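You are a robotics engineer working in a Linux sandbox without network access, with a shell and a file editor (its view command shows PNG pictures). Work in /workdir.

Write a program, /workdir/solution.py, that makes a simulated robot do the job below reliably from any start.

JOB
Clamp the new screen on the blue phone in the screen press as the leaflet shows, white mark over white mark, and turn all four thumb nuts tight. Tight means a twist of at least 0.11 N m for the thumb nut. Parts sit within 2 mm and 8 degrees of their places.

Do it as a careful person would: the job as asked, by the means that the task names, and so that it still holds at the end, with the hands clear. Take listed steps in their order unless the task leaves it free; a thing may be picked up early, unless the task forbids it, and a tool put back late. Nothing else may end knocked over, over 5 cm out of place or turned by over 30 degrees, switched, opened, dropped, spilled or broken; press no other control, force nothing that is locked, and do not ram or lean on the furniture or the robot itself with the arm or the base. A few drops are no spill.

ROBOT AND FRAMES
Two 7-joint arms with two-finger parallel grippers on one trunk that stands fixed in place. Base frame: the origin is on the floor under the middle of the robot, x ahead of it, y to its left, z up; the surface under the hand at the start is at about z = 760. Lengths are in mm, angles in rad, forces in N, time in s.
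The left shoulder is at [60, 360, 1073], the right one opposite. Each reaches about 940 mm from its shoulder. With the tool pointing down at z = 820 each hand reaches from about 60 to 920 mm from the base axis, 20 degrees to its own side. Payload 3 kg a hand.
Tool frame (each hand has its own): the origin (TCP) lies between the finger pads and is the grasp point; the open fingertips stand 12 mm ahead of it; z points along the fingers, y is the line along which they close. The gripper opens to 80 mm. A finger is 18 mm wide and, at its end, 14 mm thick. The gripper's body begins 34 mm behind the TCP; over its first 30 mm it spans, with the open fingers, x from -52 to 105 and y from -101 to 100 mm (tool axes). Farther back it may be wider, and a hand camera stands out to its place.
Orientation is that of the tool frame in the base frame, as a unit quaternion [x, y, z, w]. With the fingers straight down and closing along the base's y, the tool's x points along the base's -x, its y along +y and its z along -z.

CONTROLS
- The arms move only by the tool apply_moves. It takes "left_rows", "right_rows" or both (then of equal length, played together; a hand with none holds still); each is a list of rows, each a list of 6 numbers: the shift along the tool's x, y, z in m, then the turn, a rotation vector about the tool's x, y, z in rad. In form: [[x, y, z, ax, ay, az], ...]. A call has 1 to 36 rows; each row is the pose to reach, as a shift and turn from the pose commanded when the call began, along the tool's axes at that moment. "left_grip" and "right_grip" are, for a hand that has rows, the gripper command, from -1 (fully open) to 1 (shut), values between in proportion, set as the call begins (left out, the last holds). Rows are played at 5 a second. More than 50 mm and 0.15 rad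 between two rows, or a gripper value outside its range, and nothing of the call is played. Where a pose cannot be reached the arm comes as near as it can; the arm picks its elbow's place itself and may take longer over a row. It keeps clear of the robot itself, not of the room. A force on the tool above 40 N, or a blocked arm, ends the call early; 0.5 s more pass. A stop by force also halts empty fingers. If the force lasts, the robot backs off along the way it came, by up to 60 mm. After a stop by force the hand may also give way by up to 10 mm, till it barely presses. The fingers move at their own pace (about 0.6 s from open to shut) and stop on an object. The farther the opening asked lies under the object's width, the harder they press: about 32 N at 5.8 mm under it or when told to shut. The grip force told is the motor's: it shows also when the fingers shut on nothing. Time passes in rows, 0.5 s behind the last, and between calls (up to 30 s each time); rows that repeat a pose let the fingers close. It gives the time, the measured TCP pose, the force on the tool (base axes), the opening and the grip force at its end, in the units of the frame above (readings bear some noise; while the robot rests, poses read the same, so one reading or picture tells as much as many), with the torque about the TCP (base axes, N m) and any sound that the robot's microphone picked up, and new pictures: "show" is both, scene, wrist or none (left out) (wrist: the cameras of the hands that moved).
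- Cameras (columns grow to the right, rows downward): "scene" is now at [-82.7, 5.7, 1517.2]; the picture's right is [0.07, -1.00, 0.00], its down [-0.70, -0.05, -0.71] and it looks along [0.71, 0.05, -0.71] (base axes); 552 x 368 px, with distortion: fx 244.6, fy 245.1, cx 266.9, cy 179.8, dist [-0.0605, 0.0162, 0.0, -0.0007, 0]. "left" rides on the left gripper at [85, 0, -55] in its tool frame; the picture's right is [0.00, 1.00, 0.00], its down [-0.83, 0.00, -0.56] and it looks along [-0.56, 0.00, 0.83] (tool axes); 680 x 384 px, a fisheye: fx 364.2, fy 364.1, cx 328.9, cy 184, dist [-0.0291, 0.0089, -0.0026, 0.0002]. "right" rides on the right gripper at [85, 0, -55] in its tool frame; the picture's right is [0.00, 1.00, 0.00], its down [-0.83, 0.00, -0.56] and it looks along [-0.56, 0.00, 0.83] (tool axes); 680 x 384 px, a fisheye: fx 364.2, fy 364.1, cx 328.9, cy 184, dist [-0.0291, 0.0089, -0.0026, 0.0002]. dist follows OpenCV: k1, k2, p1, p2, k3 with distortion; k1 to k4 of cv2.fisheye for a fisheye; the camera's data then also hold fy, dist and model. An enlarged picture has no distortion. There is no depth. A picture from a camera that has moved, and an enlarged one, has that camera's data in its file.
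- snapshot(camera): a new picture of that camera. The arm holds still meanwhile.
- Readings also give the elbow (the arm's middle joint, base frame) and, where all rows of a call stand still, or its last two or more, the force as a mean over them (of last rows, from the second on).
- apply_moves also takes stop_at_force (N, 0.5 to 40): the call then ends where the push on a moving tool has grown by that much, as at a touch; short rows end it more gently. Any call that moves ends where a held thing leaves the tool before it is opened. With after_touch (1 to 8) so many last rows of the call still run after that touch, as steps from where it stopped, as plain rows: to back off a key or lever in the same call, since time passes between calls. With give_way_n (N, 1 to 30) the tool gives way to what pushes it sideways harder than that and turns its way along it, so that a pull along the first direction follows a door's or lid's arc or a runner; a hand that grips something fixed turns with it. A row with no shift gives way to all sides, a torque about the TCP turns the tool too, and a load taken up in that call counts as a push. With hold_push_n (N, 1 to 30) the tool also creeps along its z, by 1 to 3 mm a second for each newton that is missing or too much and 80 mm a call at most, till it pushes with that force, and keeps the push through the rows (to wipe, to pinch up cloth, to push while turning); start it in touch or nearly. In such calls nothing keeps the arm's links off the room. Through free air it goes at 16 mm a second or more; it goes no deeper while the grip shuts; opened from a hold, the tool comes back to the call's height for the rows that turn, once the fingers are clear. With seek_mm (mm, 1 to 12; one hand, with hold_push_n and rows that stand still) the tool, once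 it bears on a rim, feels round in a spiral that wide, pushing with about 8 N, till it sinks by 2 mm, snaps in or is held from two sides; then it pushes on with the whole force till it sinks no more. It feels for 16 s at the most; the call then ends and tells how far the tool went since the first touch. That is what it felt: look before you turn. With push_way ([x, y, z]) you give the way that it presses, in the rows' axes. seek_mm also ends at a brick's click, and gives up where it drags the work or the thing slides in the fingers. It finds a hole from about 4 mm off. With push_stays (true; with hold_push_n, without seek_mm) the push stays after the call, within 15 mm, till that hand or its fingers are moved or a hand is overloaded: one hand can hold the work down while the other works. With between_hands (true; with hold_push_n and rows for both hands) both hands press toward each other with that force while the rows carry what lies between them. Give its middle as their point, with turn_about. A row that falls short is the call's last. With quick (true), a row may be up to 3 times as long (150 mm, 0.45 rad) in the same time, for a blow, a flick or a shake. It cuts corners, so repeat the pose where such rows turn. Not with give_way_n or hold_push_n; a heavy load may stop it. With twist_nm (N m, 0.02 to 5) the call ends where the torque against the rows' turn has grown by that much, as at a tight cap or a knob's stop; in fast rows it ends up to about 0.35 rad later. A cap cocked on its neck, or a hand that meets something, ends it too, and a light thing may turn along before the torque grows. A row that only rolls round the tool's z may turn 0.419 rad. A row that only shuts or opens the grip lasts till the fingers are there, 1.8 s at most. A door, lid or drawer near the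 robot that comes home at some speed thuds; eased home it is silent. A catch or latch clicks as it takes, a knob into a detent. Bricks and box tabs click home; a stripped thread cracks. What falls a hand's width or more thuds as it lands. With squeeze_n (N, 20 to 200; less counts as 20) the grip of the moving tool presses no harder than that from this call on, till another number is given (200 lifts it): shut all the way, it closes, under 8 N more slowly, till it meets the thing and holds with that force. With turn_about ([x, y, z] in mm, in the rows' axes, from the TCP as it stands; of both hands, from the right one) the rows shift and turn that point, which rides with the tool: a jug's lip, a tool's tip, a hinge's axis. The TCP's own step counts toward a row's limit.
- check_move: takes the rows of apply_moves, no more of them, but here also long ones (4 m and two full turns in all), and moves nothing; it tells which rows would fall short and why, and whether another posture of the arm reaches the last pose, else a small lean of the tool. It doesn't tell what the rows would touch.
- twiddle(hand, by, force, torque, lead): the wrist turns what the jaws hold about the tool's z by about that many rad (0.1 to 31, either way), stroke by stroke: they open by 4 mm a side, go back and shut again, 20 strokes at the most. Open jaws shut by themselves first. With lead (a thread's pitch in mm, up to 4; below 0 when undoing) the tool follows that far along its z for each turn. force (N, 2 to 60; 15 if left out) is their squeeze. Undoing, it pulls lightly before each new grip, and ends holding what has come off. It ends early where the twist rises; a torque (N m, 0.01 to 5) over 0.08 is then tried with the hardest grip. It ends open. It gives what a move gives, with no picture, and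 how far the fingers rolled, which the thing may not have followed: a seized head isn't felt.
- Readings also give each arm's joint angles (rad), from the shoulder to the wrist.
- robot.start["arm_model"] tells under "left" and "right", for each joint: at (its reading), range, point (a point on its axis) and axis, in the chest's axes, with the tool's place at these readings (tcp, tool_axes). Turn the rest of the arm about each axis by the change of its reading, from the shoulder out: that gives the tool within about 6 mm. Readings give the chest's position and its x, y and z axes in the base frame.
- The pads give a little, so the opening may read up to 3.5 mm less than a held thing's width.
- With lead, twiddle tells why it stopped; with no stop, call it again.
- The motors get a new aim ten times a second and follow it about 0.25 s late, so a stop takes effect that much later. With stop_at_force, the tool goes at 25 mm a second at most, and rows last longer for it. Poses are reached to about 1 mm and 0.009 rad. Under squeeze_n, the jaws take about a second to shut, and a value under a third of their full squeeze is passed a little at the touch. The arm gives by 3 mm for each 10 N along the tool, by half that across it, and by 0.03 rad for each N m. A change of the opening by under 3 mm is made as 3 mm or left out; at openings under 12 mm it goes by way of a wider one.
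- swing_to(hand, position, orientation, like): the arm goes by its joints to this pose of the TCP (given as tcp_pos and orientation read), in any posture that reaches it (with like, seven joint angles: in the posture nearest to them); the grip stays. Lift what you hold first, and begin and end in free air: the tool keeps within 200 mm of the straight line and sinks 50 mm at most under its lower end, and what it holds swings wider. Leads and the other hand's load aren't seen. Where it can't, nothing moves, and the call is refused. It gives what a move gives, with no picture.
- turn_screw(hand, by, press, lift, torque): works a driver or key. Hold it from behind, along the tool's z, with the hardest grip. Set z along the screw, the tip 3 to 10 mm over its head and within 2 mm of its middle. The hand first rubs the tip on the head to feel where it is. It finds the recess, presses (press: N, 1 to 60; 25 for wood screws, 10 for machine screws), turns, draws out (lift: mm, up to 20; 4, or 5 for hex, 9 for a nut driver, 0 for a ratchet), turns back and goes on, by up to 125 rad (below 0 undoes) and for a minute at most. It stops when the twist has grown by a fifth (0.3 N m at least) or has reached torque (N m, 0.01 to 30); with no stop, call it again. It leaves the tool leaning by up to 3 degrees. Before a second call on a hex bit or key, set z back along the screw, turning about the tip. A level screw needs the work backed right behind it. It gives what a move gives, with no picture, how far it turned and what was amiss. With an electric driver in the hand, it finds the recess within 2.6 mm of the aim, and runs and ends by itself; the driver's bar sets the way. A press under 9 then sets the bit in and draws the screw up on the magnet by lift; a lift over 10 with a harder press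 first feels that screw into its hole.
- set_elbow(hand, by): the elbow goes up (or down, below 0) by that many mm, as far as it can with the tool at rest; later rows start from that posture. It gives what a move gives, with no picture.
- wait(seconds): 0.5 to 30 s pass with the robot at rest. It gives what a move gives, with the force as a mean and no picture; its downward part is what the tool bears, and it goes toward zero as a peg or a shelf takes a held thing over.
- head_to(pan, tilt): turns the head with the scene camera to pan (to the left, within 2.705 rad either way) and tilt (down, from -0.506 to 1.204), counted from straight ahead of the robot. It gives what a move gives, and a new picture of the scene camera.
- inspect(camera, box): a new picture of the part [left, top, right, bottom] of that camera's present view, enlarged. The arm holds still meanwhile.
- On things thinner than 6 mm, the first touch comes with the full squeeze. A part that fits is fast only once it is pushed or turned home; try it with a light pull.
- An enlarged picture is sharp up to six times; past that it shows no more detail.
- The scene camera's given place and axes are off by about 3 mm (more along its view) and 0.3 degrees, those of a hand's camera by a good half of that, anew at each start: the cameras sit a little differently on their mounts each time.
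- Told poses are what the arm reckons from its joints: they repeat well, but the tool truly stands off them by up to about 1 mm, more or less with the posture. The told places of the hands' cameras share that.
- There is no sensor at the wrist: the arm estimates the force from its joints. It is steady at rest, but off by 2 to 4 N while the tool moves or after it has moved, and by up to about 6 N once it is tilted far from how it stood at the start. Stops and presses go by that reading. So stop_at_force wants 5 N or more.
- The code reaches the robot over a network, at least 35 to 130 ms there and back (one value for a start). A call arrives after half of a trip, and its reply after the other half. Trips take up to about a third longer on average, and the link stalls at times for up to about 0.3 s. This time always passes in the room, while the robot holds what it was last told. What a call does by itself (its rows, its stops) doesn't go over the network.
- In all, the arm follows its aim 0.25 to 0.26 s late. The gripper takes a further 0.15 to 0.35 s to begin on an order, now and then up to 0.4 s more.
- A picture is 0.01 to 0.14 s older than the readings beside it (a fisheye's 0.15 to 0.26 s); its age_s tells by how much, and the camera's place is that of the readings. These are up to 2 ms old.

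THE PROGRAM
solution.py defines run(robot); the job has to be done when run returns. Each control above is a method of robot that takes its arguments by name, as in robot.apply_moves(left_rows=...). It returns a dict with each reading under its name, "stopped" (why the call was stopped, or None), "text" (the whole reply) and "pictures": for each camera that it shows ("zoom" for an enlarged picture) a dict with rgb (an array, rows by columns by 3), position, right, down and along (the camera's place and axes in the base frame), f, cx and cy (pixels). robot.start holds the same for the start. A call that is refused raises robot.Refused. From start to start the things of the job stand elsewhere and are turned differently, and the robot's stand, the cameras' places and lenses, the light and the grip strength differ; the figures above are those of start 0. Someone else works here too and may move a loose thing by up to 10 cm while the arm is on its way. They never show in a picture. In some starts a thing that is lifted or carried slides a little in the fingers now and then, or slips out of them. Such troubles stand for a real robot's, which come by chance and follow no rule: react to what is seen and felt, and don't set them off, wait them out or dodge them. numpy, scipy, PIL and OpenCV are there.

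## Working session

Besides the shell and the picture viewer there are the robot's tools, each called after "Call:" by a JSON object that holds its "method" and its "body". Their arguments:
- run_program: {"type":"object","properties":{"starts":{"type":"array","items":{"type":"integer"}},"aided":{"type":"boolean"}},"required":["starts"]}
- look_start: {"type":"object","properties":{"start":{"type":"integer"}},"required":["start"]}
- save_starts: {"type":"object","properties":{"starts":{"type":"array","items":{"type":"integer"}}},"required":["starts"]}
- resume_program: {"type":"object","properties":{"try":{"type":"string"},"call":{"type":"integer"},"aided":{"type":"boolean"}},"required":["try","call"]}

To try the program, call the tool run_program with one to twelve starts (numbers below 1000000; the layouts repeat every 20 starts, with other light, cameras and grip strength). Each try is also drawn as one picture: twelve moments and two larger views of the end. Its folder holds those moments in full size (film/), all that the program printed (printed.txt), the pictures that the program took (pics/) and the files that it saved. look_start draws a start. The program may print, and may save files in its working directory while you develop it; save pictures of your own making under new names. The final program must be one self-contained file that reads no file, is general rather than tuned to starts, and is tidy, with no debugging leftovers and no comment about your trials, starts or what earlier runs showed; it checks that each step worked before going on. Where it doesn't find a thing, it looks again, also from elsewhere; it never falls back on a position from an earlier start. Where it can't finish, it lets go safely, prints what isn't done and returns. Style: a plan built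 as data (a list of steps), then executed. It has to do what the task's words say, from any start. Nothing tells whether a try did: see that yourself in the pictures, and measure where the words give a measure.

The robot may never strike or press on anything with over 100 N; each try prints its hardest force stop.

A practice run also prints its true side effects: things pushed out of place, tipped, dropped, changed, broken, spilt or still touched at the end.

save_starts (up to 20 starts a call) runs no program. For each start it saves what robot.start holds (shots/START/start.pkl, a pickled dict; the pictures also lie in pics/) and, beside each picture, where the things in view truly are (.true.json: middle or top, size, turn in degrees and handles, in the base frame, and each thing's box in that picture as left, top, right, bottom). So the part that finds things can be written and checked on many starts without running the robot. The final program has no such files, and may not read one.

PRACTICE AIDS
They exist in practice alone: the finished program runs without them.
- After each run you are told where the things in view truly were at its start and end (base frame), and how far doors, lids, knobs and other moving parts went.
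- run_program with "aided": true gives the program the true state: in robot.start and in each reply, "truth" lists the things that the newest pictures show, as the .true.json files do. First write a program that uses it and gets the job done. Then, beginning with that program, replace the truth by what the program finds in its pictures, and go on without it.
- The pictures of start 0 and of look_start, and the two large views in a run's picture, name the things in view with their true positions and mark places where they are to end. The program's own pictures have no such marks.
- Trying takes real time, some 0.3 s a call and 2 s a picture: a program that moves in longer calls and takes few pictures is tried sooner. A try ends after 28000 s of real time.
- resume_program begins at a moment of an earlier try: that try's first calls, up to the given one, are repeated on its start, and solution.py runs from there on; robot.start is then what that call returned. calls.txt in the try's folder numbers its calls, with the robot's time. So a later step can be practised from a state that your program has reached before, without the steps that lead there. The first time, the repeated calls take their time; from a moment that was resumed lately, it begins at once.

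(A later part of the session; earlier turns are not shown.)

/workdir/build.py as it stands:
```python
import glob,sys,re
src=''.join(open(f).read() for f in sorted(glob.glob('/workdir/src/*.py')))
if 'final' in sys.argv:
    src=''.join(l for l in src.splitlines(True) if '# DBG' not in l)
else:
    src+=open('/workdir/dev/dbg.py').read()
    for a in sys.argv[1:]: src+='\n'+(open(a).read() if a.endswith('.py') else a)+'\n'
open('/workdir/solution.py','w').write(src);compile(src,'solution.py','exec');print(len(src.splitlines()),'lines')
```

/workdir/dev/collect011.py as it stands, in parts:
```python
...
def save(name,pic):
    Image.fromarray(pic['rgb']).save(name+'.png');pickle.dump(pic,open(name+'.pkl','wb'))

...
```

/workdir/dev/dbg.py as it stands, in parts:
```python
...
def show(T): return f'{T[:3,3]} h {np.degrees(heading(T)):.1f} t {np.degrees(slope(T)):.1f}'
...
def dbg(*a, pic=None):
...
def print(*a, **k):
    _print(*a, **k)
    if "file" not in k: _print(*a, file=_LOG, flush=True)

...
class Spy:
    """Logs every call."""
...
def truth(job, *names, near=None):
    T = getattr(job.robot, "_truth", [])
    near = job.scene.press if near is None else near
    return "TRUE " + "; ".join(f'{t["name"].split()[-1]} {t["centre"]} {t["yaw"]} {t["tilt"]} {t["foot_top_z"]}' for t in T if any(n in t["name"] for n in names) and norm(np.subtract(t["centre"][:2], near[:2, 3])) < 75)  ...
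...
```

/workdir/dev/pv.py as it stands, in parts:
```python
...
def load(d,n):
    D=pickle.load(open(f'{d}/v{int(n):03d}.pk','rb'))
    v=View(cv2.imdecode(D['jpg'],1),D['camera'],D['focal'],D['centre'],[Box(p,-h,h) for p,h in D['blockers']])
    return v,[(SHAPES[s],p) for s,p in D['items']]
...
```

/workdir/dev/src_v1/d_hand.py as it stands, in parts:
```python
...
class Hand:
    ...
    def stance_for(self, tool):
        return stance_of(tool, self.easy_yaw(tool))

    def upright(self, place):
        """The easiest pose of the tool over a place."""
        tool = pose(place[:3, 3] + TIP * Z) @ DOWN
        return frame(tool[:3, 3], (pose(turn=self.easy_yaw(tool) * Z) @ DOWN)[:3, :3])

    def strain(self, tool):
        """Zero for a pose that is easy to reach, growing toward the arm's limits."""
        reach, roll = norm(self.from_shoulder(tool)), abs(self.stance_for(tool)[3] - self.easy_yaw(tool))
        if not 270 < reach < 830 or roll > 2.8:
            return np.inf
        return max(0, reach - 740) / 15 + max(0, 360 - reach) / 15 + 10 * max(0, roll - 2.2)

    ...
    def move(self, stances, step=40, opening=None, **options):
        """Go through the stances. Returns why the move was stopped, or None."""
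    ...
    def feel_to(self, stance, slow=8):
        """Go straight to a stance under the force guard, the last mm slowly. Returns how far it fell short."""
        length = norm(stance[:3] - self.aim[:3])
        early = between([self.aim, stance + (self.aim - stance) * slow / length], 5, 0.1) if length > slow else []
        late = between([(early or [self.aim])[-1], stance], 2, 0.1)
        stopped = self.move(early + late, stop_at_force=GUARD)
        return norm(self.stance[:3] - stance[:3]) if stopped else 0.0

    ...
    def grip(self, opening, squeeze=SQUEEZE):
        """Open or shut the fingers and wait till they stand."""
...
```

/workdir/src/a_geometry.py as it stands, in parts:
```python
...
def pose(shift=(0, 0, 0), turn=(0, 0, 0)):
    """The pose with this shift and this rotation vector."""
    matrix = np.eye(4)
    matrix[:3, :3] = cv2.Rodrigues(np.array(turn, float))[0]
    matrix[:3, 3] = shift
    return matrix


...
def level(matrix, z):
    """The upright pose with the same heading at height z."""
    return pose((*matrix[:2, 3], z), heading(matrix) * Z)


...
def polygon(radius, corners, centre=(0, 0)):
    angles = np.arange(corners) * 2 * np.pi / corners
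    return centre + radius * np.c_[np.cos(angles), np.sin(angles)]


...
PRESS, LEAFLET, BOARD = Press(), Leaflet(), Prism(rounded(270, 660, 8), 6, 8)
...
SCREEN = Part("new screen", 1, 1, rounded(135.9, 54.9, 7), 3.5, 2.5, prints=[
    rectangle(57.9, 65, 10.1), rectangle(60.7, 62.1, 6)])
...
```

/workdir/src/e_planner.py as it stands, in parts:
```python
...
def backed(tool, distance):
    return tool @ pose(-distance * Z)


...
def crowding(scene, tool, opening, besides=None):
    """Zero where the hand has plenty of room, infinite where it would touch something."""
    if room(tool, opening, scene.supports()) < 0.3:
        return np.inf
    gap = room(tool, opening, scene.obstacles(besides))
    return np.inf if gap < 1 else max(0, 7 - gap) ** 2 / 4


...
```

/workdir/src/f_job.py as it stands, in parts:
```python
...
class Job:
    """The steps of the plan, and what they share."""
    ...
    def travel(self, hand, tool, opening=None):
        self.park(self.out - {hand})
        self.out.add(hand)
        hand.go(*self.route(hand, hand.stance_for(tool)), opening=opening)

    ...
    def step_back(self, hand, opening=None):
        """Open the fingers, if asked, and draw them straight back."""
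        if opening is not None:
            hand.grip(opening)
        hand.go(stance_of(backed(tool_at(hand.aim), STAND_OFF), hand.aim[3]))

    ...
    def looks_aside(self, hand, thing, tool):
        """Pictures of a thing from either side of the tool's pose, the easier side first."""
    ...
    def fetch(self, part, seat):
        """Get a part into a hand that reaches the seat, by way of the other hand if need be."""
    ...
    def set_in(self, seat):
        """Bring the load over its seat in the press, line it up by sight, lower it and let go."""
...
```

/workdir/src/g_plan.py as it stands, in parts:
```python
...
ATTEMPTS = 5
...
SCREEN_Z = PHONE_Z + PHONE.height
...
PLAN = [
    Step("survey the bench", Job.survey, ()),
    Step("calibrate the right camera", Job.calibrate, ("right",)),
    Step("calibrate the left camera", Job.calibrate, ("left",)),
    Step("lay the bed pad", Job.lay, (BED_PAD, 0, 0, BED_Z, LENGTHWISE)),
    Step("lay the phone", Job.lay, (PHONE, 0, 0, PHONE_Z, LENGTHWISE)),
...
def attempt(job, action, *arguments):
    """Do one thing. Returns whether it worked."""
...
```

View /workdir/pics/a.png

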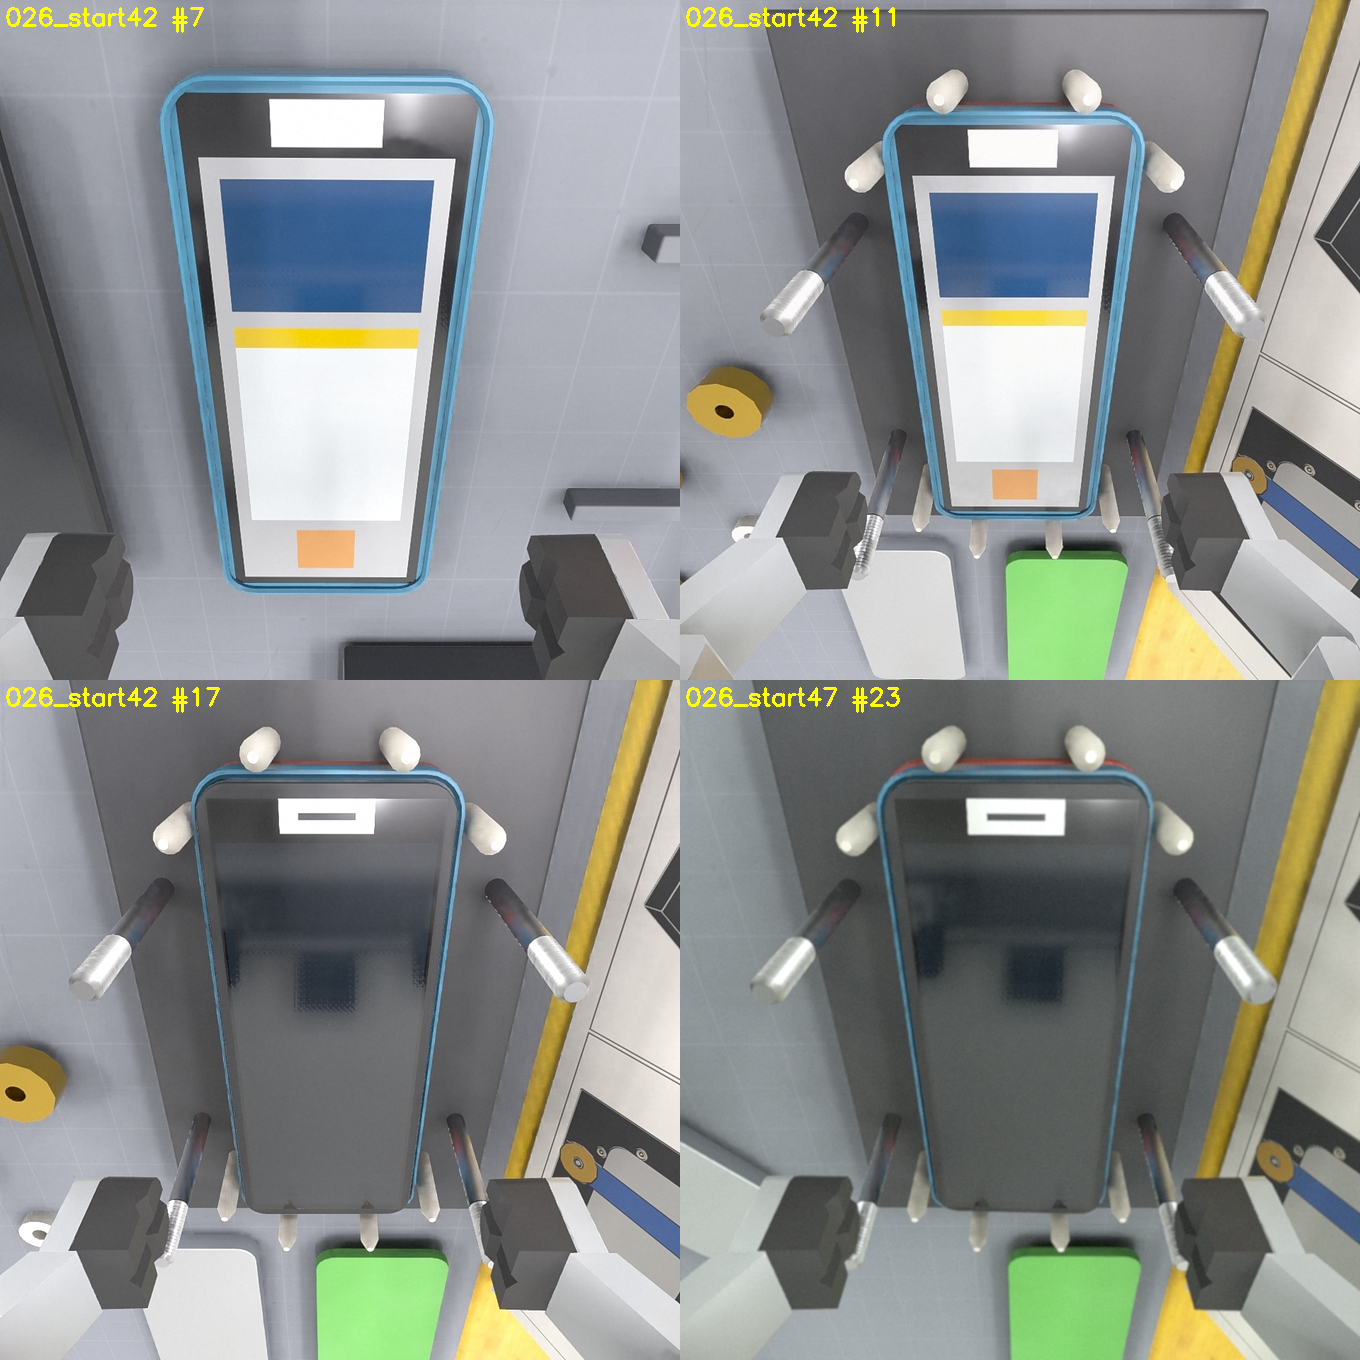

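```bash
cd /workdir && grep -ih "sound\|crack\|click" runs/03[0-2]*/replies.txt runs/026*/replies.txt | sed 's/.*\(sound[^|]*\).*/\1/' | sort | uniq -c | head; cp -r src dev/src_v2; cat > dev/x_rub.py <<'EOF'
def rub(job, hand, thing, shifts, push):
    top = hand.upright(thing.place @ pose((thing.part.height - thing.part.sunk) * Z))
    def effort(tool):
        return hand.strain(tool) + crowding(job.scene, tool, 4, thing)
    tool = min((top @ pose(turn=angle * Z) for angle in (0, 0.5, -0.5, 1, -1, 1.5)), key=effort)
    job.travel(hand, backed(tool, 25), opening=4)
    hand.grip(4)
    hand.feel_to(hand.stance_for(backed(tool, 2)))
    start = hand.aim
    s = hand.move([start] * 5 + [start + (*shift, 0, 0, 0, 0) for shift in shifts], step=2, hold_push_n=push)
    dbg("rubbed", s, (hand.stance - start)[:3], hand.force, job.robot.last["text"].split("\n")[-1][:200])
    hand.aim = hand.stance
    job.step_back(hand)

def run(robot):
    robot = Spy(robot)
    job = Job(robot)
    for step in PLAN[:5]:
        any((k == 0 or attempt(job, Job.recover)) and attempt(job, step.action, *step.arguments) for k in range(ATTEMPTS))
    scene = job.scene
    rng = np.random.default_rng(int(robot.start["left_tcp_pos"][0] * 10))
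    off = rng.normal(0, (0.6, 0.6, 0.006))
    seat = level(scene.laid[-1].place, SCREEN_Z)
    job.fetch(SCREEN, scene.press @ seat)
    hand = job.load.hand
    thing = job.set_in(seat @ pose((*off[:2], 0), off[2] * Z))
    dbg("offset", off)
    for k in range(3):
        thing.place = scene.press @ seat
        for view in job.looks_aside(hand, thing, hand.tool):
            dbg("view", k, show(scene.press), pic=(view, [(SCREEN, thing.place), (PRESS, scene.press)]))
        dbg("truth", k, truth(job, "screen", "phone"))
        if k < 2:
            rub(job, hand, thing, [*polygon(2.5, 8), *polygon(2.5, 8), (2.5, 0), (0, 0)], 9)
EOF
python3 build.py dev/x_rub.py
```

```text
1594 lines
```

Call:
{"method": "run_program", "body": {"starts": [20,21,22,23,24,25,26,27,28,29], "aided": true}}

```text
start 20: the program ran to its end; ended at 192 s after 137 calls; force stops 0; side effects: none; picture: runs/033_start20/film.png
truly, at the start (base frame, mm): bed pad middle [741.0, 235.0, 775.0], turned -90.0 degrees; screenless phone middle [655.0, 235.0, 771.0], turned -90.0 degrees; new screen middle [569.0, 235.0, 775.0], turned -90.0 degrees; cushion pad middle [741.0, -155.0, 775.0], turned -90.0 degrees; press plate middle [655.0, -155.0, 770.0], turned -90.0 degrees; clamp bar middle [687.0, 375.0, 770.0], turned -84.0 degrees; clamp bar middle [714.0, -294.0, 771.0], turned -39.0 degrees; thick washer middle [529.0, -115.0, 769.0], turned -17.0 degrees; thick washer middle [606.0, -9.0, 769.0], turned 14.0 degrees; thick washer middle [581.0, -103.0, 769.0], turned 162.0 degrees; thick washer middle [524.0, 123.0, 769.0], turned -81.0 degrees; thumb nut middle [510.0, 232.0, 768.0], turned 8.0 degrees; thumb nut middle [510.0, 306.0, 768.0], turned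 -180.0 degrees; thumb nut middle [589.0, -165.0, 773.0], turned 59.0 degrees; thumb nut middle [533.0, -62.0, 773.0], turned 36.0 degrees; job board middle [655.0, 40.0, 766.0], turned -90.0 degrees
truly, at the end (base frame, mm): bed pad middle [718.0, 41.0, 784.0], turned -90.0 degrees; screenless phone middle [718.0, 40.0, 792.0], turned -90.0 degrees; new screen middle [717.0, 38.0, 797.0], turned -90.0 degrees; cushion pad middle [741.0, -155.0, 775.0], turned -90.0 degrees; press plate middle [655.0, -155.0, 770.0], turned -90.0 degrees; clamp bar middle [687.0, 377.0, 768.0], turned -90.0 degrees; clamp bar middle [714.0, -295.0, 770.0], turned -40.0 degrees; thick washer middle [529.0, -115.0, 769.0], turned -17.0 degrees; thick washer middle [606.0, -9.0, 769.0], turned 14.0 degrees; thick washer middle [581.0, -103.0, 769.0], turned 162.0 degrees; thick washer middle [524.0, 123.0, 769.0], turned -81.0 degrees; thumb nut middle [511.0, 233.0, 768.0], turned 9.0 degrees; thumb nut middle [511.0, 306.0, 768.0], turned -180.0 degrees; thumb nut middle [589.0, -165.0, 773.0], turned 59.0 degrees; thumb nut middle [533.0, -62.0, 773.0], turned 36.0 degrees; screen press middle [717.0, 40.0, 801.0], turned -90.0 degrees

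start 21: the program ran to its end; ended at 267 s after 170 calls; force stops 0; side effects: none; picture: runs/033_start21/film.png
truly, at the start (base frame, mm): bed pad middle [641.0, 285.0, 775.0], turned -90.0 degrees; screenless phone middle [555.0, 285.0, 771.0], turned -90.0 degrees; new screen middle [469.0, 285.0, 775.0], turned -90.0 degrees; cushion pad middle [641.0, -105.0, 775.0], turned -90.0 degrees; press plate middle [485.0, -89.0, 770.0], turned 23.0 degrees; clamp bar middle [466.0, 409.0, 771.0], turned -129.0 degrees; clamp bar middle [486.0, -251.0, 769.0], turned 116.0 degrees; thick washer middle [429.0, 180.0, 769.0], turned -164.0 degrees; thick washer middle [437.0, 139.0, 769.0], turned 10.0 degrees; thick washer middle [536.0, 133.0, 769.0], turned 163.0 degrees; thick washer middle [532.0, 93.0, 769.0], turned -59.0 degrees; thumb nut middle [500.0, 4.0, 773.0], turned 137.0 degrees; thumb nut middle [485.0, 171.0, 773.0], turned 35.0 degrees; thumb nut middle [471.0, 54.0, 773.0], turned 144.0 degrees; thumb nut middle [409.0, 2.0, 768.0], turned -107.0 degrees; job board middle [555.0, 90.0, 766.0], turned -90.0 degrees
truly, at the end (base frame, mm): bed pad middle [617.0, 90.0, 784.0], turned -90.0 degrees; screenless phone middle [617.0, 90.0, 792.0], turned -90.0 degrees; new screen middle [617.0, 90.0, 797.0], turned -90.0 degrees; cushion pad middle [641.0, -105.0, 775.0], turned -90.0 degrees; press plate middle [485.0, -89.0, 770.0], turned 23.0 degrees; clamp bar middle [466.0, 409.0, 771.0], turned -129.0 degrees; clamp bar middle [486.0, -252.0, 769.0], turned 115.0 degrees; thick washer middle [429.0, 180.0, 769.0], turned -164.0 degrees; thick washer middle [437.0, 139.0, 769.0], turned 10.0 degrees; thick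 washer middle [536.0, 133.0, 769.0], turned 163.0 degrees; thick washer middle [532.0, 93.0, 769.0], turned -59.0 degrees; thumb nut middle [500.0, 4.0, 773.0], turned 137.0 degrees; thumb nut middle [485.0, 171.0, 773.0], turned 35.0 degrees; thumb nut middle [471.0, 54.0, 773.0], turned 144.0 degrees; thumb nut middle [410.0, 2.0, 768.0], turned -107.0 degrees; screen press middle [617.0, 90.0, 801.0], turned -90.0 degrees
truly, parts that move: picture frame strut turns from -88 (shut) to 0 (open) degrees: 0 at the start, 0 to 0 on the way, 0 at the end
Setback: the blue phone is not where it was.
Setback: the left arm was stopped: stopped in row 9 (left hand): the held thing left the tool; the commanded pose is now the measured one.

start 22: the program ran to its end; ended at 193 s after 154 calls; force stops 0; side effects: none; picture: runs/033_start22/film.png
truly, at the start (base frame, mm): bed pad middle [591.0, 185.0, 775.0], turned -90.0 degrees; screenless phone middle [505.0, 185.0, 771.0], turned -90.0 degrees; new screen middle [419.0, 185.0, 775.0], turned -90.0 degrees; cushion pad middle [591.0, -205.0, 775.0], turned -90.0 degrees; press plate middle [505.0, -205.0, 770.0], turned -90.0 degrees; clamp bar middle [525.0, 292.0, 771.0], turned -90.0 degrees; clamp bar middle [584.0, -331.0, 771.0], turned 57.0 degrees; thick washer middle [363.0, -53.0, 766.0], turned 112.0 degrees; thick washer middle [366.0, 15.0, 767.0], turned -110.0 degrees; thick washer middle [440.0, 302.0, 769.0], turned 166.0 degrees; thick washer middle [441.0, -128.0, 769.0], turned 171.0 degrees; thumb nut middle [410.0, -86.0, 773.0], turned 1.0 degrees; thumb nut middle [462.0, -41.0, 773.0], turned 113.0 degrees; thumb nut middle [378.0, -173.0, 773.0], turned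 147.0 degrees; thumb nut middle [500.0, -305.0, 773.0], turned 2.0 degrees; suction cup middle [750.0, 290.0, 781.0], turned 90.0 degrees
truly, at the end (base frame, mm): bed pad middle [567.0, -10.0, 784.0], turned -90.0 degrees; screenless phone middle [568.0, -11.0, 792.0], turned -90.0 degrees; new screen middle [568.0, -10.0, 797.0], turned -90.0 degrees; cushion pad middle [591.0, -205.0, 775.0], turned -90.0 degrees; press plate middle [505.0, -205.0, 770.0], turned -90.0 degrees; clamp bar middle [525.0, 292.0, 771.0], turned -90.0 degrees; clamp bar middle [584.0, -331.0, 771.0], turned 57.0 degrees; thick washer middle [363.0, -53.0, 766.0], turned 111.0 degrees; thick washer middle [366.0, 15.0, 767.0], turned -109.0 degrees; thick washer middle [440.0, 302.0, 769.0], turned 165.0 degrees; thick washer middle [441.0, -128.0, 769.0], turned 171.0 degrees; thumb nut middle [410.0, -86.0, 773.0], turned 0.0 degrees; thumb nut middle [462.0, -41.0, 773.0], turned 113.0 degrees; thumb nut middle [378.0, -173.0, 773.0], turned 147.0 degrees; thumb nut middle [500.0, -305.0, 773.0], turned 2.0 degrees; screen press middle [567.0, -10.0, 801.0], turned -90.0 degrees
truly, parts that move: picture frame strut turns from -88 (shut) to 0 (open) degrees: 0 at the start, 0 to 0 on the way, 0 at the end

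start 23: the program crashed; ended at 172 s after 119 calls; force stops 0; side effects: none; picture: runs/033_start23/film.png
truly, at the start (base frame, mm): bed pad middle [741.0, 235.0, 775.0], turned -90.0 degrees; screenless phone middle [655.0, 235.0, 771.0], turned -90.0 degrees; new screen middle [569.0, 235.0, 775.0], turned -90.0 degrees; cushion pad middle [741.0, -155.0, 775.0], turned -90.0 degrees; press plate middle [655.0, -155.0, 770.0], turned -90.0 degrees; clamp bar middle [572.0, 350.0, 771.0], turned 66.0 degrees; clamp bar middle [586.0, -267.0, 771.0], turned -78.0 degrees; thick washer middle [731.0, 380.0, 763.0], turned 29.0 degrees; thick washer middle [507.0, 173.0, 763.0], turned -8.0 degrees; thick washer middle [625.0, -58.0, 769.0], turned 20.0 degrees; thick washer middle [506.0, 83.0, 763.0], turned 45.0 degrees; thumb nut middle [553.0, -98.0, 773.0], turned -149.0 degrees; thumb nut middle [563.0, -48.0, 773.0], turned 147.0 degrees; thumb nut middle [585.0, 80.0, 773.0], turned 103.0 degrees; thumb nut middle [525.0, -186.0, 773.0], turned 103.0 degrees; screen press middle [717.0, 40.0, 801.0], turned -90.0 degrees
truly, at the end (base frame, mm): bed pad middle [717.0, 40.0, 784.0], turned -90.0 degrees; screenless phone middle [717.0, 41.0, 792.0], turned -90.0 degrees; new screen middle [707.0, 76.0, 806.0], turned -81.0 degrees; cushion pad middle [741.0, -155.0, 775.0], turned -90.0 degrees; press plate middle [655.0, -155.0, 770.0], turned -90.0 degrees; clamp bar middle [572.0, 350.0, 771.0], turned 66.0 degrees; clamp bar middle [586.0, -267.0, 771.0], turned -78.0 degrees; thick washer middle [731.0, 380.0, 763.0], turned 29.0 degrees; thick washer middle [507.0, 173.0, 763.0], turned -8.0 degrees; thick washer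 middle [625.0, -58.0, 769.0], turned 20.0 degrees; thick washer middle [506.0, 83.0, 763.0], turned 45.0 degrees; thumb nut middle [553.0, -98.0, 773.0], turned -149.0 degrees; thumb nut middle [563.0, -48.0, 773.0], turned 147.0 degrees; thumb nut middle [585.0, 80.0, 773.0], turned 103.0 degrees; thumb nut middle [525.0, -186.0, 773.0], turned 103.0 degrees; screen press middle [717.0, 40.0, 801.0], turned -90.0 degrees
Setback: the left arm was stopped: stopped in row 7 (left hand): the held thing left the tool; the commanded pose is now the measured one.
Traceback (most recent call last):
  File "solution.py", line 1585, in run
    thing = job.set_in(seat @ pose((*off[:2], 0), off[2] * Z))
  File "solution.py", line 1287, in set_in
    self.travel(hand, tool_for(scene.press, PRESS.STUD_TOP + 10))
    ~~~~~~~~~~~^^^^^^^^^^^^^^^^^^^^^^^^^^^^^^^^^^^^^^^^^^^^^^^^^^
  File "solution.py", line 957, in travel
    hand.go(*self.route(hand, hand.stance_for(tool)), opening=opening)
    ~~~~~~~^^^^^^^^^^^^^^^^^^^^^^^^^^^^^^^^^^^^^^^^^^^^^^^^^^^^^^^^^^^
  File "solution.py", line 760, in go
    raise Setback(f"the {self.side} arm was stopped: {stopped}")
<run_path>.Setback: the left arm was stopped: stopped in row 10 (left hand): the held thing left the tool; the commanded pose is now the measured one

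start 24: the program ran to its end; ended at 183 s after 133 calls; force stops 0; side effects: none; picture: runs/033_start24/film.png
truly, at the start (base frame, mm): bed pad middle [691.0, 285.0, 775.0], turned -90.0 degrees; screenless phone middle [605.0, 285.0, 771.0], turned -90.0 degrees; new screen middle [519.0, 285.0, 775.0], turned -90.0 degrees; cushion pad middle [691.0, -105.0, 775.0], turned -90.0 degrees; press plate middle [605.0, -105.0, 770.0], turned -90.0 degrees; clamp bar middle [602.0, 424.0, 771.0], turned 50.0 degrees; clamp bar middle [685.0, -226.0, 771.0], turned 78.0 degrees; thick washer middle [476.0, 163.0, 769.0], turned -170.0 degrees; thick washer middle [564.0, 142.0, 769.0], turned -58.0 degrees; thick washer middle [570.0, 99.0, 769.0], turned 81.0 degrees; thick washer middle [483.0, -28.0, 769.0], turned 6.0 degrees; thumb nut middle [462.0, 19.0, 769.0], turned 25.0 degrees; thumb nut middle [506.0, -106.0, 773.0], turned 37.0 degrees; thumb nut middle [514.0, 139.0, 773.0], turned -169.0 degrees; thumb nut middle [519.0, 59.0, 773.0], turned 40.0 degrees; screen press middle [667.0, 90.0, 801.0], turned -90.0 degrees
truly, at the end (base frame, mm): bed pad middle [668.0, 90.0, 784.0], turned -90.0 degrees; screenless phone middle [668.0, 90.0, 792.0], turned -90.0 degrees; new screen middle [668.0, 90.0, 797.0], turned -90.0 degrees; cushion pad middle [691.0, -105.0, 775.0], turned -90.0 degrees; press plate middle [605.0, -105.0, 770.0], turned -90.0 degrees; clamp bar middle [603.0, 425.0, 770.0], turned 52.0 degrees; clamp bar middle [685.0, -226.0, 771.0], turned 78.0 degrees; thick washer middle [476.0, 163.0, 769.0], turned -170.0 degrees; thick washer middle [564.0, 142.0, 769.0], turned -58.0 degrees; thick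 washer middle [570.0, 99.0, 769.0], turned 81.0 degrees; thick washer middle [483.0, -28.0, 769.0], turned 6.0 degrees; thumb nut middle [462.0, 19.0, 769.0], turned 25.0 degrees; thumb nut middle [506.0, -106.0, 773.0], turned 37.0 degrees; thumb nut middle [514.0, 139.0, 773.0], turned -169.0 degrees; thumb nut middle [519.0, 59.0, 773.0], turned 40.0 degrees; screen press middle [667.0, 90.0, 801.0], turned -90.0 degrees
truly, parts that move: picture frame strut turns from -88 (shut) to 0 (open) degrees: 0 at the start, 0 to 0 on the way, 0 at the end

start 25: the program ran to its end; ended at 237 s after 170 calls; force stops 0; side effects: none; picture: runs/033_start25/film.png
truly, at the start (base frame, mm): bed pad middle [641.0, 285.0, 775.0], turned -90.0 degrees; screenless phone middle [555.0, 285.0, 771.0], turned -90.0 degrees; new screen middle [469.0, 285.0, 775.0], turned -90.0 degrees; cushion pad middle [641.0, -105.0, 775.0], turned -90.0 degrees; press plate middle [555.0, -105.0, 770.0], turned -90.0 degrees; clamp bar middle [527.0, 413.0, 771.0], turned -45.0 degrees; clamp bar middle [560.0, -232.0, 771.0], turned 51.0 degrees; thick washer middle [417.0, 373.0, 767.0], turned 22.0 degrees; thick washer middle [428.0, 81.0, 769.0], turned 149.0 degrees; thick washer middle [407.0, 176.0, 763.0], turned -162.0 degrees; thick washer middle [481.0, -76.0, 769.0], turned -28.0 degrees; thumb nut middle [666.0, 417.0, 773.0], turned -156.0 degrees; thumb nut middle [412.0, -111.0, 769.0], turned 93.0 degrees; thumb nut middle [412.0, 263.0, 768.0], turned 154.0 degrees; thumb nut middle [452.0, -188.0, 773.0], turned -69.0 degrees; leaflet middle [795.0, 130.0, 893.0], turned -90.0 degrees
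truly, at the end (base frame, mm): bed pad middle [617.0, 89.0, 784.0], turned -90.0 degrees; screenless phone middle [618.0, 90.0, 792.0], turned -90.0 degrees; new screen middle [616.0, 90.0, 797.0], turned -91.0 degrees; cushion pad middle [641.0, -105.0, 775.0], turned -90.0 degrees; press plate middle [555.0, -105.0, 770.0], turned -90.0 degrees; clamp bar middle [527.0, 413.0, 771.0], turned -45.0 degrees; clamp bar middle [560.0, -232.0, 771.0], turned 51.0 degrees; thick washer middle [417.0, 374.0, 767.0], turned 27.0 degrees; thick washer middle [428.0, 81.0, 769.0], turned 149.0 degrees; thick washer middle [407.0, 176.0, 763.0], turned -162.0 degrees; thick washer middle [481.0, -76.0, 769.0], turned -28.0 degrees; thumb nut middle [666.0, 417.0, 773.0], turned -156.0 degrees; thumb nut middle [412.0, -111.0, 769.0], turned 93.0 degrees; thumb nut middle [412.0, 263.0, 768.0], turned 154.0 degrees; thumb nut middle [452.0, -188.0, 773.0], turned -69.0 degrees; screen press middle [617.0, 90.0, 801.0], turned -90.0 degrees
truly, parts that move: picture frame strut turns from -88 (shut) to 0 (open) degrees: 0 at the start, 0 to 0 on the way, 0 at the end
Setback: the left arm was stopped: stopped in row 2 (left hand): the held thing left the tool; the commanded pose is now the measured one.

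start 26: the program ran to its end; ended at 207 s after 159 calls; force stops 0; side effects: none; picture: runs/033_start26/film.png
truly, at the start (base frame, mm): bed pad middle [641.0, 185.0, 775.0], turned -90.0 degrees; screenless phone middle [555.0, 185.0, 771.0], turned -90.0 degrees; new screen middle [469.0, 185.0, 775.0], turned -90.0 degrees; cushion pad middle [641.0, -205.0, 775.0], turned -90.0 degrees; press plate middle [555.0, -205.0, 770.0], turned -90.0 degrees; clamp bar middle [616.0, 317.0, 771.0], turned 100.0 degrees; clamp bar middle [458.0, -263.0, 771.0], turned -91.0 degrees; thick washer middle [538.0, -32.0, 769.0], turned 5.0 degrees; thick washer middle [426.0, -185.0, 769.0], turned -169.0 degrees; thick washer middle [406.0, 64.0, 763.0], turned 52.0 degrees; thick washer middle [567.0, -320.0, 769.0], turned 163.0 degrees; thumb nut middle [409.0, 149.0, 768.0], turned 6.0 degrees; thumb nut middle [413.0, -141.0, 770.0], turned 94.0 degrees; thumb nut middle [430.0, -223.0, 773.0], turned 172.0 degrees; thumb nut middle [478.0, -44.0, 773.0], turned 87.0 degrees; screen press middle [617.0, -10.0, 801.0], turned -90.0 degrees
truly, at the end (base frame, mm): bed pad middle [617.0, -11.0, 784.0], turned -90.0 degrees; screenless phone middle [618.0, -10.0, 792.0], turned -90.0 degrees; new screen middle [618.0, -10.0, 797.0], turned -90.0 degrees; cushion pad middle [641.0, -205.0, 775.0], turned -90.0 degrees; press plate middle [555.0, -205.0, 770.0], turned -90.0 degrees; clamp bar middle [616.0, 317.0, 771.0], turned 100.0 degrees; clamp bar middle [458.0, -263.0, 771.0], turned -91.0 degrees; thick washer middle [538.0, -32.0, 769.0], turned 6.0 degrees; thick washer middle [426.0, -185.0, 769.0], turned -169.0 degrees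; thick washer middle [406.0, 64.0, 763.0], turned 52.0 degrees; thick washer middle [567.0, -320.0, 769.0], turned 163.0 degrees; thumb nut middle [411.0, 149.0, 768.0], turned 6.0 degrees; thumb nut middle [413.0, -141.0, 770.0], turned 96.0 degrees; thumb nut middle [430.0, -223.0, 773.0], turned 172.0 degrees; thumb nut middle [478.0, -44.0, 773.0], turned 87.0 degrees; screen press middle [617.0, -10.0, 801.0], turned -90.0 degrees
truly, parts that move: picture frame strut turns from -88 (shut) to 0 (open) degrees: 0 at the start, 0 to 0 on the way, 0 at the end

start 27: the program ran to its end; ended at 195 s after 150 calls; force stops 0; side effects: none; picture: runs/033_start27/film.png
truly, at the start (base frame, mm): bed pad middle [591.0, 335.0, 775.0], turned -90.0 degrees; screenless phone middle [505.0, 335.0, 771.0], turned -90.0 degrees; new screen middle [419.0, 335.0, 775.0], turned -90.0 degrees; cushion pad middle [591.0, -55.0, 775.0], turned -90.0 degrees; press plate middle [405.0, 75.0, 770.0], turned 132.0 degrees; clamp bar middle [525.0, 442.0, 771.0], turned -90.0 degrees; clamp bar middle [604.0, -186.0, 771.0], turned 63.0 degrees; thick washer middle [446.0, -31.0, 769.0], turned -26.0 degrees; thick washer middle [413.0, 213.0, 769.0], turned -96.0 degrees; thick washer middle [396.0, -52.0, 769.0], turned 61.0 degrees; thick washer middle [359.0, 263.0, 763.0], turned 120.0 degrees; thumb nut middle [509.0, 482.0, 768.0], turned -107.0 degrees; thumb nut middle [432.0, 450.0, 773.0], turned 68.0 degrees; thumb nut middle [364.0, 215.0, 770.0], turned 131.0 degrees; thumb nut middle [416.0, -129.0, 773.0], turned -72.0 degrees; screen press middle [567.0, 140.0, 801.0], turned -90.0 degrees
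truly, at the end (base frame, mm): bed pad middle [568.0, 140.0, 784.0], turned -90.0 degrees; screenless phone middle [568.0, 140.0, 792.0], turned -90.0 degrees; new screen middle [568.0, 140.0, 797.0], turned -90.0 degrees; cushion pad middle [591.0, -55.0, 775.0], turned -90.0 degrees; press plate middle [405.0, 75.0, 770.0], turned 132.0 degrees; clamp bar middle [525.0, 442.0, 771.0], turned -90.0 degrees; clamp bar middle [604.0, -186.0, 771.0], turned 63.0 degrees; thick washer middle [446.0, -31.0, 769.0], turned -26.0 degrees; thick washer middle [413.0, 213.0, 769.0], turned -96.0 degrees; thick washer middle [396.0, -52.0, 769.0], turned 61.0 degrees; thick washer middle [359.0, 263.0, 763.0], turned 120.0 degrees; thumb nut middle [508.0, 481.0, 768.0], turned -108.0 degrees; thumb nut middle [432.0, 450.0, 773.0], turned 68.0 degrees; thumb nut middle [363.0, 215.0, 770.0], turned 134.0 degrees; thumb nut middle [416.0, -129.0, 773.0], turned -72.0 degrees; screen press middle [567.0, 140.0, 801.0], turned -90.0 degrees
truly, parts that move: picture frame strut turns from -88 (shut) to 0 (open) degrees: 0 at the start, 0 to 0 on the way, 0 at the end

start 28: the program ran to its end; ended at 199 s after 151 calls; force stops 0; side effects: none; picture: runs/033_start28/film.png
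truly, at the start (base frame, mm): bed pad middle [641.0, 285.0, 775.0], turned -90.0 degrees; screenless phone middle [555.0, 285.0, 771.0], turned -90.0 degrees; new screen middle [469.0, 285.0, 775.0], turned -90.0 degrees; cushion pad middle [641.0, -105.0, 775.0], turned -90.0 degrees; press plate middle [555.0, -105.0, 770.0], turned -90.0 degrees; clamp bar middle [570.0, 430.0, 769.0], turned -82.0 degrees; clamp bar middle [651.0, -244.0, 771.0], turned 164.0 degrees; thick washer middle [457.0, -13.0, 769.0], turned 131.0 degrees; thick washer middle [445.0, -88.0, 769.0], turned -22.0 degrees; thick washer middle [487.0, -114.0, 769.0], turned -41.0 degrees; thick washer middle [478.0, -233.0, 769.0], turned -132.0 degrees; thumb nut middle [675.0, 398.0, 773.0], turned -5.0 degrees; thumb nut middle [432.0, 141.0, 773.0], turned 35.0 degrees; thumb nut middle [510.0, 63.0, 773.0], turned -90.0 degrees; thumb nut middle [407.0, 56.0, 767.0], turned -141.0 degrees; leaflet middle [795.0, 130.0, 893.0], turned -90.0 degrees
truly, at the end (base frame, mm): bed pad middle [617.0, 90.0, 784.0], turned -90.0 degrees; screenless phone middle [618.0, 90.0, 792.0], turned -90.0 degrees; new screen middle [617.0, 88.0, 797.0], turned -90.0 degrees; cushion pad middle [641.0, -105.0, 775.0], turned -90.0 degrees; press plate middle [555.0, -105.0, 770.0], turned -90.0 degrees; clamp bar middle [570.0, 431.0, 768.0], turned -83.0 degrees; clamp bar middle [652.0, -244.0, 771.0], turned 163.0 degrees; thick washer middle [457.0, -13.0, 769.0], turned 131.0 degrees; thick washer middle [445.0, -88.0, 769.0], turned -22.0 degrees; thick washer middle [487.0, -114.0, 769.0], turned -41.0 degrees; thick washer middle [478.0, -233.0, 769.0], turned -132.0 degrees; thumb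 nut middle [675.0, 398.0, 773.0], turned -5.0 degrees; thumb nut middle [432.0, 141.0, 773.0], turned 35.0 degrees; thumb nut middle [510.0, 63.0, 773.0], turned -90.0 degrees; thumb nut middle [407.0, 56.0, 767.0], turned -141.0 degrees; screen press middle [617.0, 90.0, 801.0], turned -90.0 degrees
truly, parts that move: picture frame strut turns from -88 (shut) to 0 (open) degrees: 0 at the start, 0 to 0 on the way, 0 at the end

start 29: the program ran to its end; ended at 183 s after 137 calls; force stops 0; side effects: none; picture: runs/033_start29/film.png
truly, at the start (base frame, mm): bed pad middle [541.0, 235.0, 775.0], turned -90.0 degrees; screenless phone middle [455.0, 235.0, 771.0], turned -90.0 degrees; new screen middle [369.0, 235.0, 775.0], turned -90.0 degrees; cushion pad middle [541.0, -155.0, 775.0], turned -90.0 degrees; press plate middle [337.0, -148.0, 770.0], turned -106.0 degrees; clamp bar middle [545.0, 375.0, 770.0], turned -40.0 degrees; clamp bar middle [481.0, -295.0, 770.0], turned 164.0 degrees; thick washer middle [316.0, 303.0, 767.0], turned -101.0 degrees; thick washer middle [322.0, 103.0, 769.0], turned -90.0 degrees; thick washer middle [330.0, 57.0, 769.0], turned -114.0 degrees; thick washer middle [471.0, -123.0, 769.0], turned -46.0 degrees; thumb nut middle [426.0, -6.0, 773.0], turned -69.0 degrees; thumb nut middle [404.0, 80.0, 773.0], turned -100.0 degrees; thumb nut middle [455.0, -189.0, 773.0], turned 29.0 degrees; thumb nut middle [309.0, 211.0, 768.0], turned 88.0 degrees; leaflet middle [695.0, 80.0, 893.0], turned -90.0 degrees
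truly, at the end (base frame, mm): bed pad middle [518.0, 40.0, 784.0], turned -90.0 degrees; screenless phone middle [518.0, 39.0, 792.0], turned -90.0 degrees; new screen middle [517.0, 39.0, 797.0], turned -90.0 degrees; cushion pad middle [541.0, -155.0, 775.0], turned -90.0 degrees; press plate middle [337.0, -148.0, 770.0], turned -106.0 degrees; clamp bar middle [545.0, 375.0, 770.0], turned -41.0 degrees; clamp bar middle [482.0, -296.0, 770.0], turned 164.0 degrees; thick washer middle [316.0, 303.0, 767.0], turned -104.0 degrees; thick washer middle [322.0, 103.0, 769.0], turned -90.0 degrees; thick washer middle [330.0, 57.0, 769.0], turned -114.0 degrees; thick washer middle [471.0, -123.0, 769.0], turned -46.0 degrees; thumb nut middle [426.0, -6.0, 773.0], turned -69.0 degrees; thumb nut middle [404.0, 80.0, 773.0], turned -100.0 degrees; thumb nut middle [455.0, -189.0, 773.0], turned 29.0 degrees; thumb nut middle [309.0, 211.0, 768.0], turned 88.0 degrees; screen press middle [517.0, 40.0, 801.0], turned -90.0 degrees
truly, parts that move: picture frame strut turns from -88 (shut) to 0 (open) degrees: 0 at the start, 0 to 0 on the way, 0 at the end
```

```bash
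cd /workdir; for d in runs/033*; do echo $d; grep -E "^(offset|truth|rubbed|Setback)" $d/log.txt | sed 's/; press.*//; s/TRUE //; s/chest.*//; s/head pan.*//' | cut -c1-170; done
```

```text
runs/033_start20
offset [-0.16 -0.52  0.  ] 
truth 0 phone [717.0, 40.0, 792.0] -90.0 0 [787.0, 796.0]; screen [717.0, 40.0, 797.0] -90.0 1 [795.0, 800.0]
rubbed None [ 1.08 -1.25 -2.8 ] [-1.3 -0.6  8.7] 
truth 1 phone [717.0, 40.0, 792.0] -90.0 0 [787.0, 796.0]; screen [717.0, 38.0, 797.0] -90.0 1 [794.0, 800.0]
rubbed None [ 1.08 -0.75 -3.  ] [ 0.1 -0.3  7.9] 
truth 2 phone [718.0, 40.0, 792.0] -90.0 0 [787.0, 796.0]; screen [717.0, 38.0, 797.0] -90.0 1 [794.0, 800.0]
runs/033_start21
Setback: the blue phone is not where it was.
Setback: the left arm was stopped: stopped in row 9 (left hand): the held thing left the tool; the commanded pose is now the measured one.
offset [1.2  0.85 0.  ] 
truth 0 phone [617.0, 90.0, 792.0] -90.0 0 [787.0, 796.0]; screen [617.0, 92.0, 797.0] -89.0 1 [794.0, 800.0]
rubbed None [ 1.48 -1.05 -3.1 ] [2.6 1.2 8. ] 
truth 1 phone [617.0, 90.0, 792.0] -90.0 0 [787.0, 796.0]; screen [617.0, 91.0, 797.0] -90.0 1 [794.0, 800.0]
rubbed None [ 1.08 -0.15 -3.3 ] [-0.2 -0.7  7.9] 
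truth 2 phone [617.0, 90.0, 792.0] -90.0 0 [787.0, 796.0]; screen [617.0, 90.0, 797.0] -90.0 1 [794.0, 800.0]
runs/033_start22
offset [ 0.28  0.09 -0.01] 
truth 0 phone [567.0, -10.0, 792.0] -90.0 0 [787.0, 796.0]; screen [567.0, -9.0, 797.0] -91.0 1 [794.0, 800.0]
rubbed None [ 0.98 -1.37 -2.4 ] [ 1.3 -1.3  7.4] 
truth 1 phone [567.0, -10.0, 792.0] -90.0 0 [787.0, 796.0]; screen [567.0, -10.0, 797.0] -90.0 1 [794.0, 800.0]
rubbed None [ 0.38 -0.37 -2.5 ] [-0.4 -1.6  6.9] 
truth 2 phone [568.0, -11.0, 792.0] -90.0 0 [787.0, 796.0]; screen [568.0, -10.0, 797.0] -90.0 1 [794.0, 800.0]
runs/033_start23
Setback: the left arm was stopped: stopped in row 7 (left hand): the held thing left the tool; the commanded pose is now the measured one.
runs/033_start24
offset [-0.62 -0.81 -0.  ] 
truth 0 phone [668.0, 91.0, 792.0] -90.0 0 [787.0, 796.0]; screen [668.0, 91.0, 797.0] -90.0 2 [794.0, 800.0]
rubbed None [ 1.51 -1.6  -2.4 ] [1.  0.8 7.8] 
truth 1 phone [667.0, 90.0, 792.0] -90.0 0 [787.0, 796.0]; screen [668.0, 90.0, 797.0] -90.0 2 [794.0, 800.0]
rubbed None [ 0.71 -0.1  -2.2 ] [1.8 1.  5.4] 
truth 2 phone [668.0, 90.0, 792.0] -90.0 0 [787.0, 796.0]; screen [668.0, 90.0, 797.0] -90.0 2 [794.0, 800.0]
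runs/033_start25
Setback: the left arm was stopped: stopped in row 2 (left hand): the held thing left the tool; the commanded pose is now the measured one.
offset [-0.28  1.9   0.  ] 
truth 0 phone [617.0, 90.0, 792.0] -90.0 0 [787.0, 796.0]; screen [615.0, 91.0, 797.0] -90.0 2 [794.0, 800.0]
rubbed None [ 1.91 -1.01 -1.9 ] [1.8 1.4 8. ] 
truth 1 phone [617.0, 90.0, 792.0] -90.0 0 [787.0, 796.0]; screen [616.0, 90.0, 797.0] -91.0 2 [794.0, 800.0]
rubbed None [ 0.11  0.29 -2.  ] [-1.4  1.4  7.5] 
truth 2 phone [618.0, 90.0, 792.0] -90.0 0 [787.0, 796.0]; screen [616.0, 90.0, 797.0] -91.0 2 [794.0, 800.0]
runs/033_start26
offset [ 0.51 -1.07  0.  ] 
truth 0 phone [617.0, -10.0, 792.0] -90.0 0 [787.0, 796.0]; screen [619.0, -9.0, 798.0] -90.0 2 [794.0, 801.0]
rubbed None [ 1.43 -1.36 -2.2 ] [ 0.4 -3.6  6.4] 
truth 1 phone [617.0, -10.0, 792.0] -90.0 0 [787.0, 796.0]; screen [618.0, -10.0, 797.0] -90.0 2 [794.0, 800.0]
rubbed None [ 1.63 -0.96 -2.5 ] [ 0.5 -0.3  5.9] 
truth 2 phone [618.0, -10.0, 792.0] -90.0 0 [787.0, 796.0]; screen [618.0, -10.0, 797.0] -90.0 2 [794.0, 800.0]
runs/033_start27
offset [-0.12 -1.09 -0.  ] 
truth 0 phone [567.0, 140.0, 792.0] -90.0 0 [787.0, 796.0]; screen [569.0, 140.0, 797.0] -90.0 2 [794.0, 800.0]
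rubbed None [ 1.41 -0.94 -2.3 ] [ 1.5 -2.3  7.4] 
truth 1 phone [567.0, 140.0, 792.0] -90.0 0 [787.0, 796.0]; screen [568.0, 140.0, 797.0] -90.0 2 [794.0, 800.0]
rubbed None [ 1.01 -0.34 -2.4 ] [-1.  -2.   8.8] 
truth 2 phone [568.0, 140.0, 792.0] -90.0 0 [787.0, 796.0]; screen [568.0, 140.0, 797.0] -90.0 2 [794.0, 800.0]
runs/033_start28
offset [ 0.28  0.09 -0.01] 
truth 0 phone [617.0, 90.0, 792.0] -90.0 0 [787.0, 796.0]; screen [618.0, 90.0, 798.0] -90.0 1 [795.0, 800.0]
rubbed None [ 1.71 -0.9  -3.4 ] [ 0.2 -0.7  8.6] 
truth 1 phone [617.0, 90.0, 792.0] -90.0 0 [787.0, 796.0]; screen [617.0, 88.0, 797.0] -90.0 1 [794.0, 800.0]
rubbed None [ 1.11 -1.1  -2.9 ] [-0.3  0.2  7.6] 
truth 2 phone [618.0, 90.0, 792.0] -90.0 0 [787.0, 796.0]; screen [617.0, 88.0, 797.0] -90.0 1 [794.0, 800.0]
runs/033_start29
offset [0.14 0.36 0.  ] 
truth 0 phone [517.0, 40.0, 792.0] -90.0 0 [787.0, 796.0]; screen [516.0, 40.0, 797.0] -90.0 1 [795.0, 800.0]
rubbed None [ 1.08 -0.8  -2.8 ] [ 0.  -1.1  7.5] 
truth 1 phone [517.0, 39.0, 792.0] -90.0 0 [787.0, 796.0]; screen [517.0, 40.0, 797.0] -90.0 2 [794.0, 800.0]
rubbed None [ 0.28 -0.6  -2.4 ] [ 0.1 -1.3  7. ] 
truth 2 phone [518.0, 39.0, 792.0] -90.0 0 [787.0, 796.0]; screen [517.0, 39.0, 797.0] -90.0 2 [794.0, 800.0]
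```

```bash
cd /workdir && ls runs/026_start42/film | head -30; python3 -c "
from PIL import Image
ims=[Image.open(f'runs/026_start{s}/film.png') for s in (42,41)]
print(ims[0].size)
w,h=ims[0].size
o=Image.new('RGB',(w,2*(h//2-60)))
for k,i in enumerate(ims): o.paste(i.crop((0,h//2+60,w,h)),(0,k*(h//2-60)))
o.save('pics/a.png')"
```

```text
00_0s.png
01_47s.png
02_82s.png
03_122s.png
04_172s.png
05_240s.png
06_372s.png
07_516s.png
08_882s.png
09_1059s.png
10_1295s.png
11_1508s.png
(1280, 1000)
```

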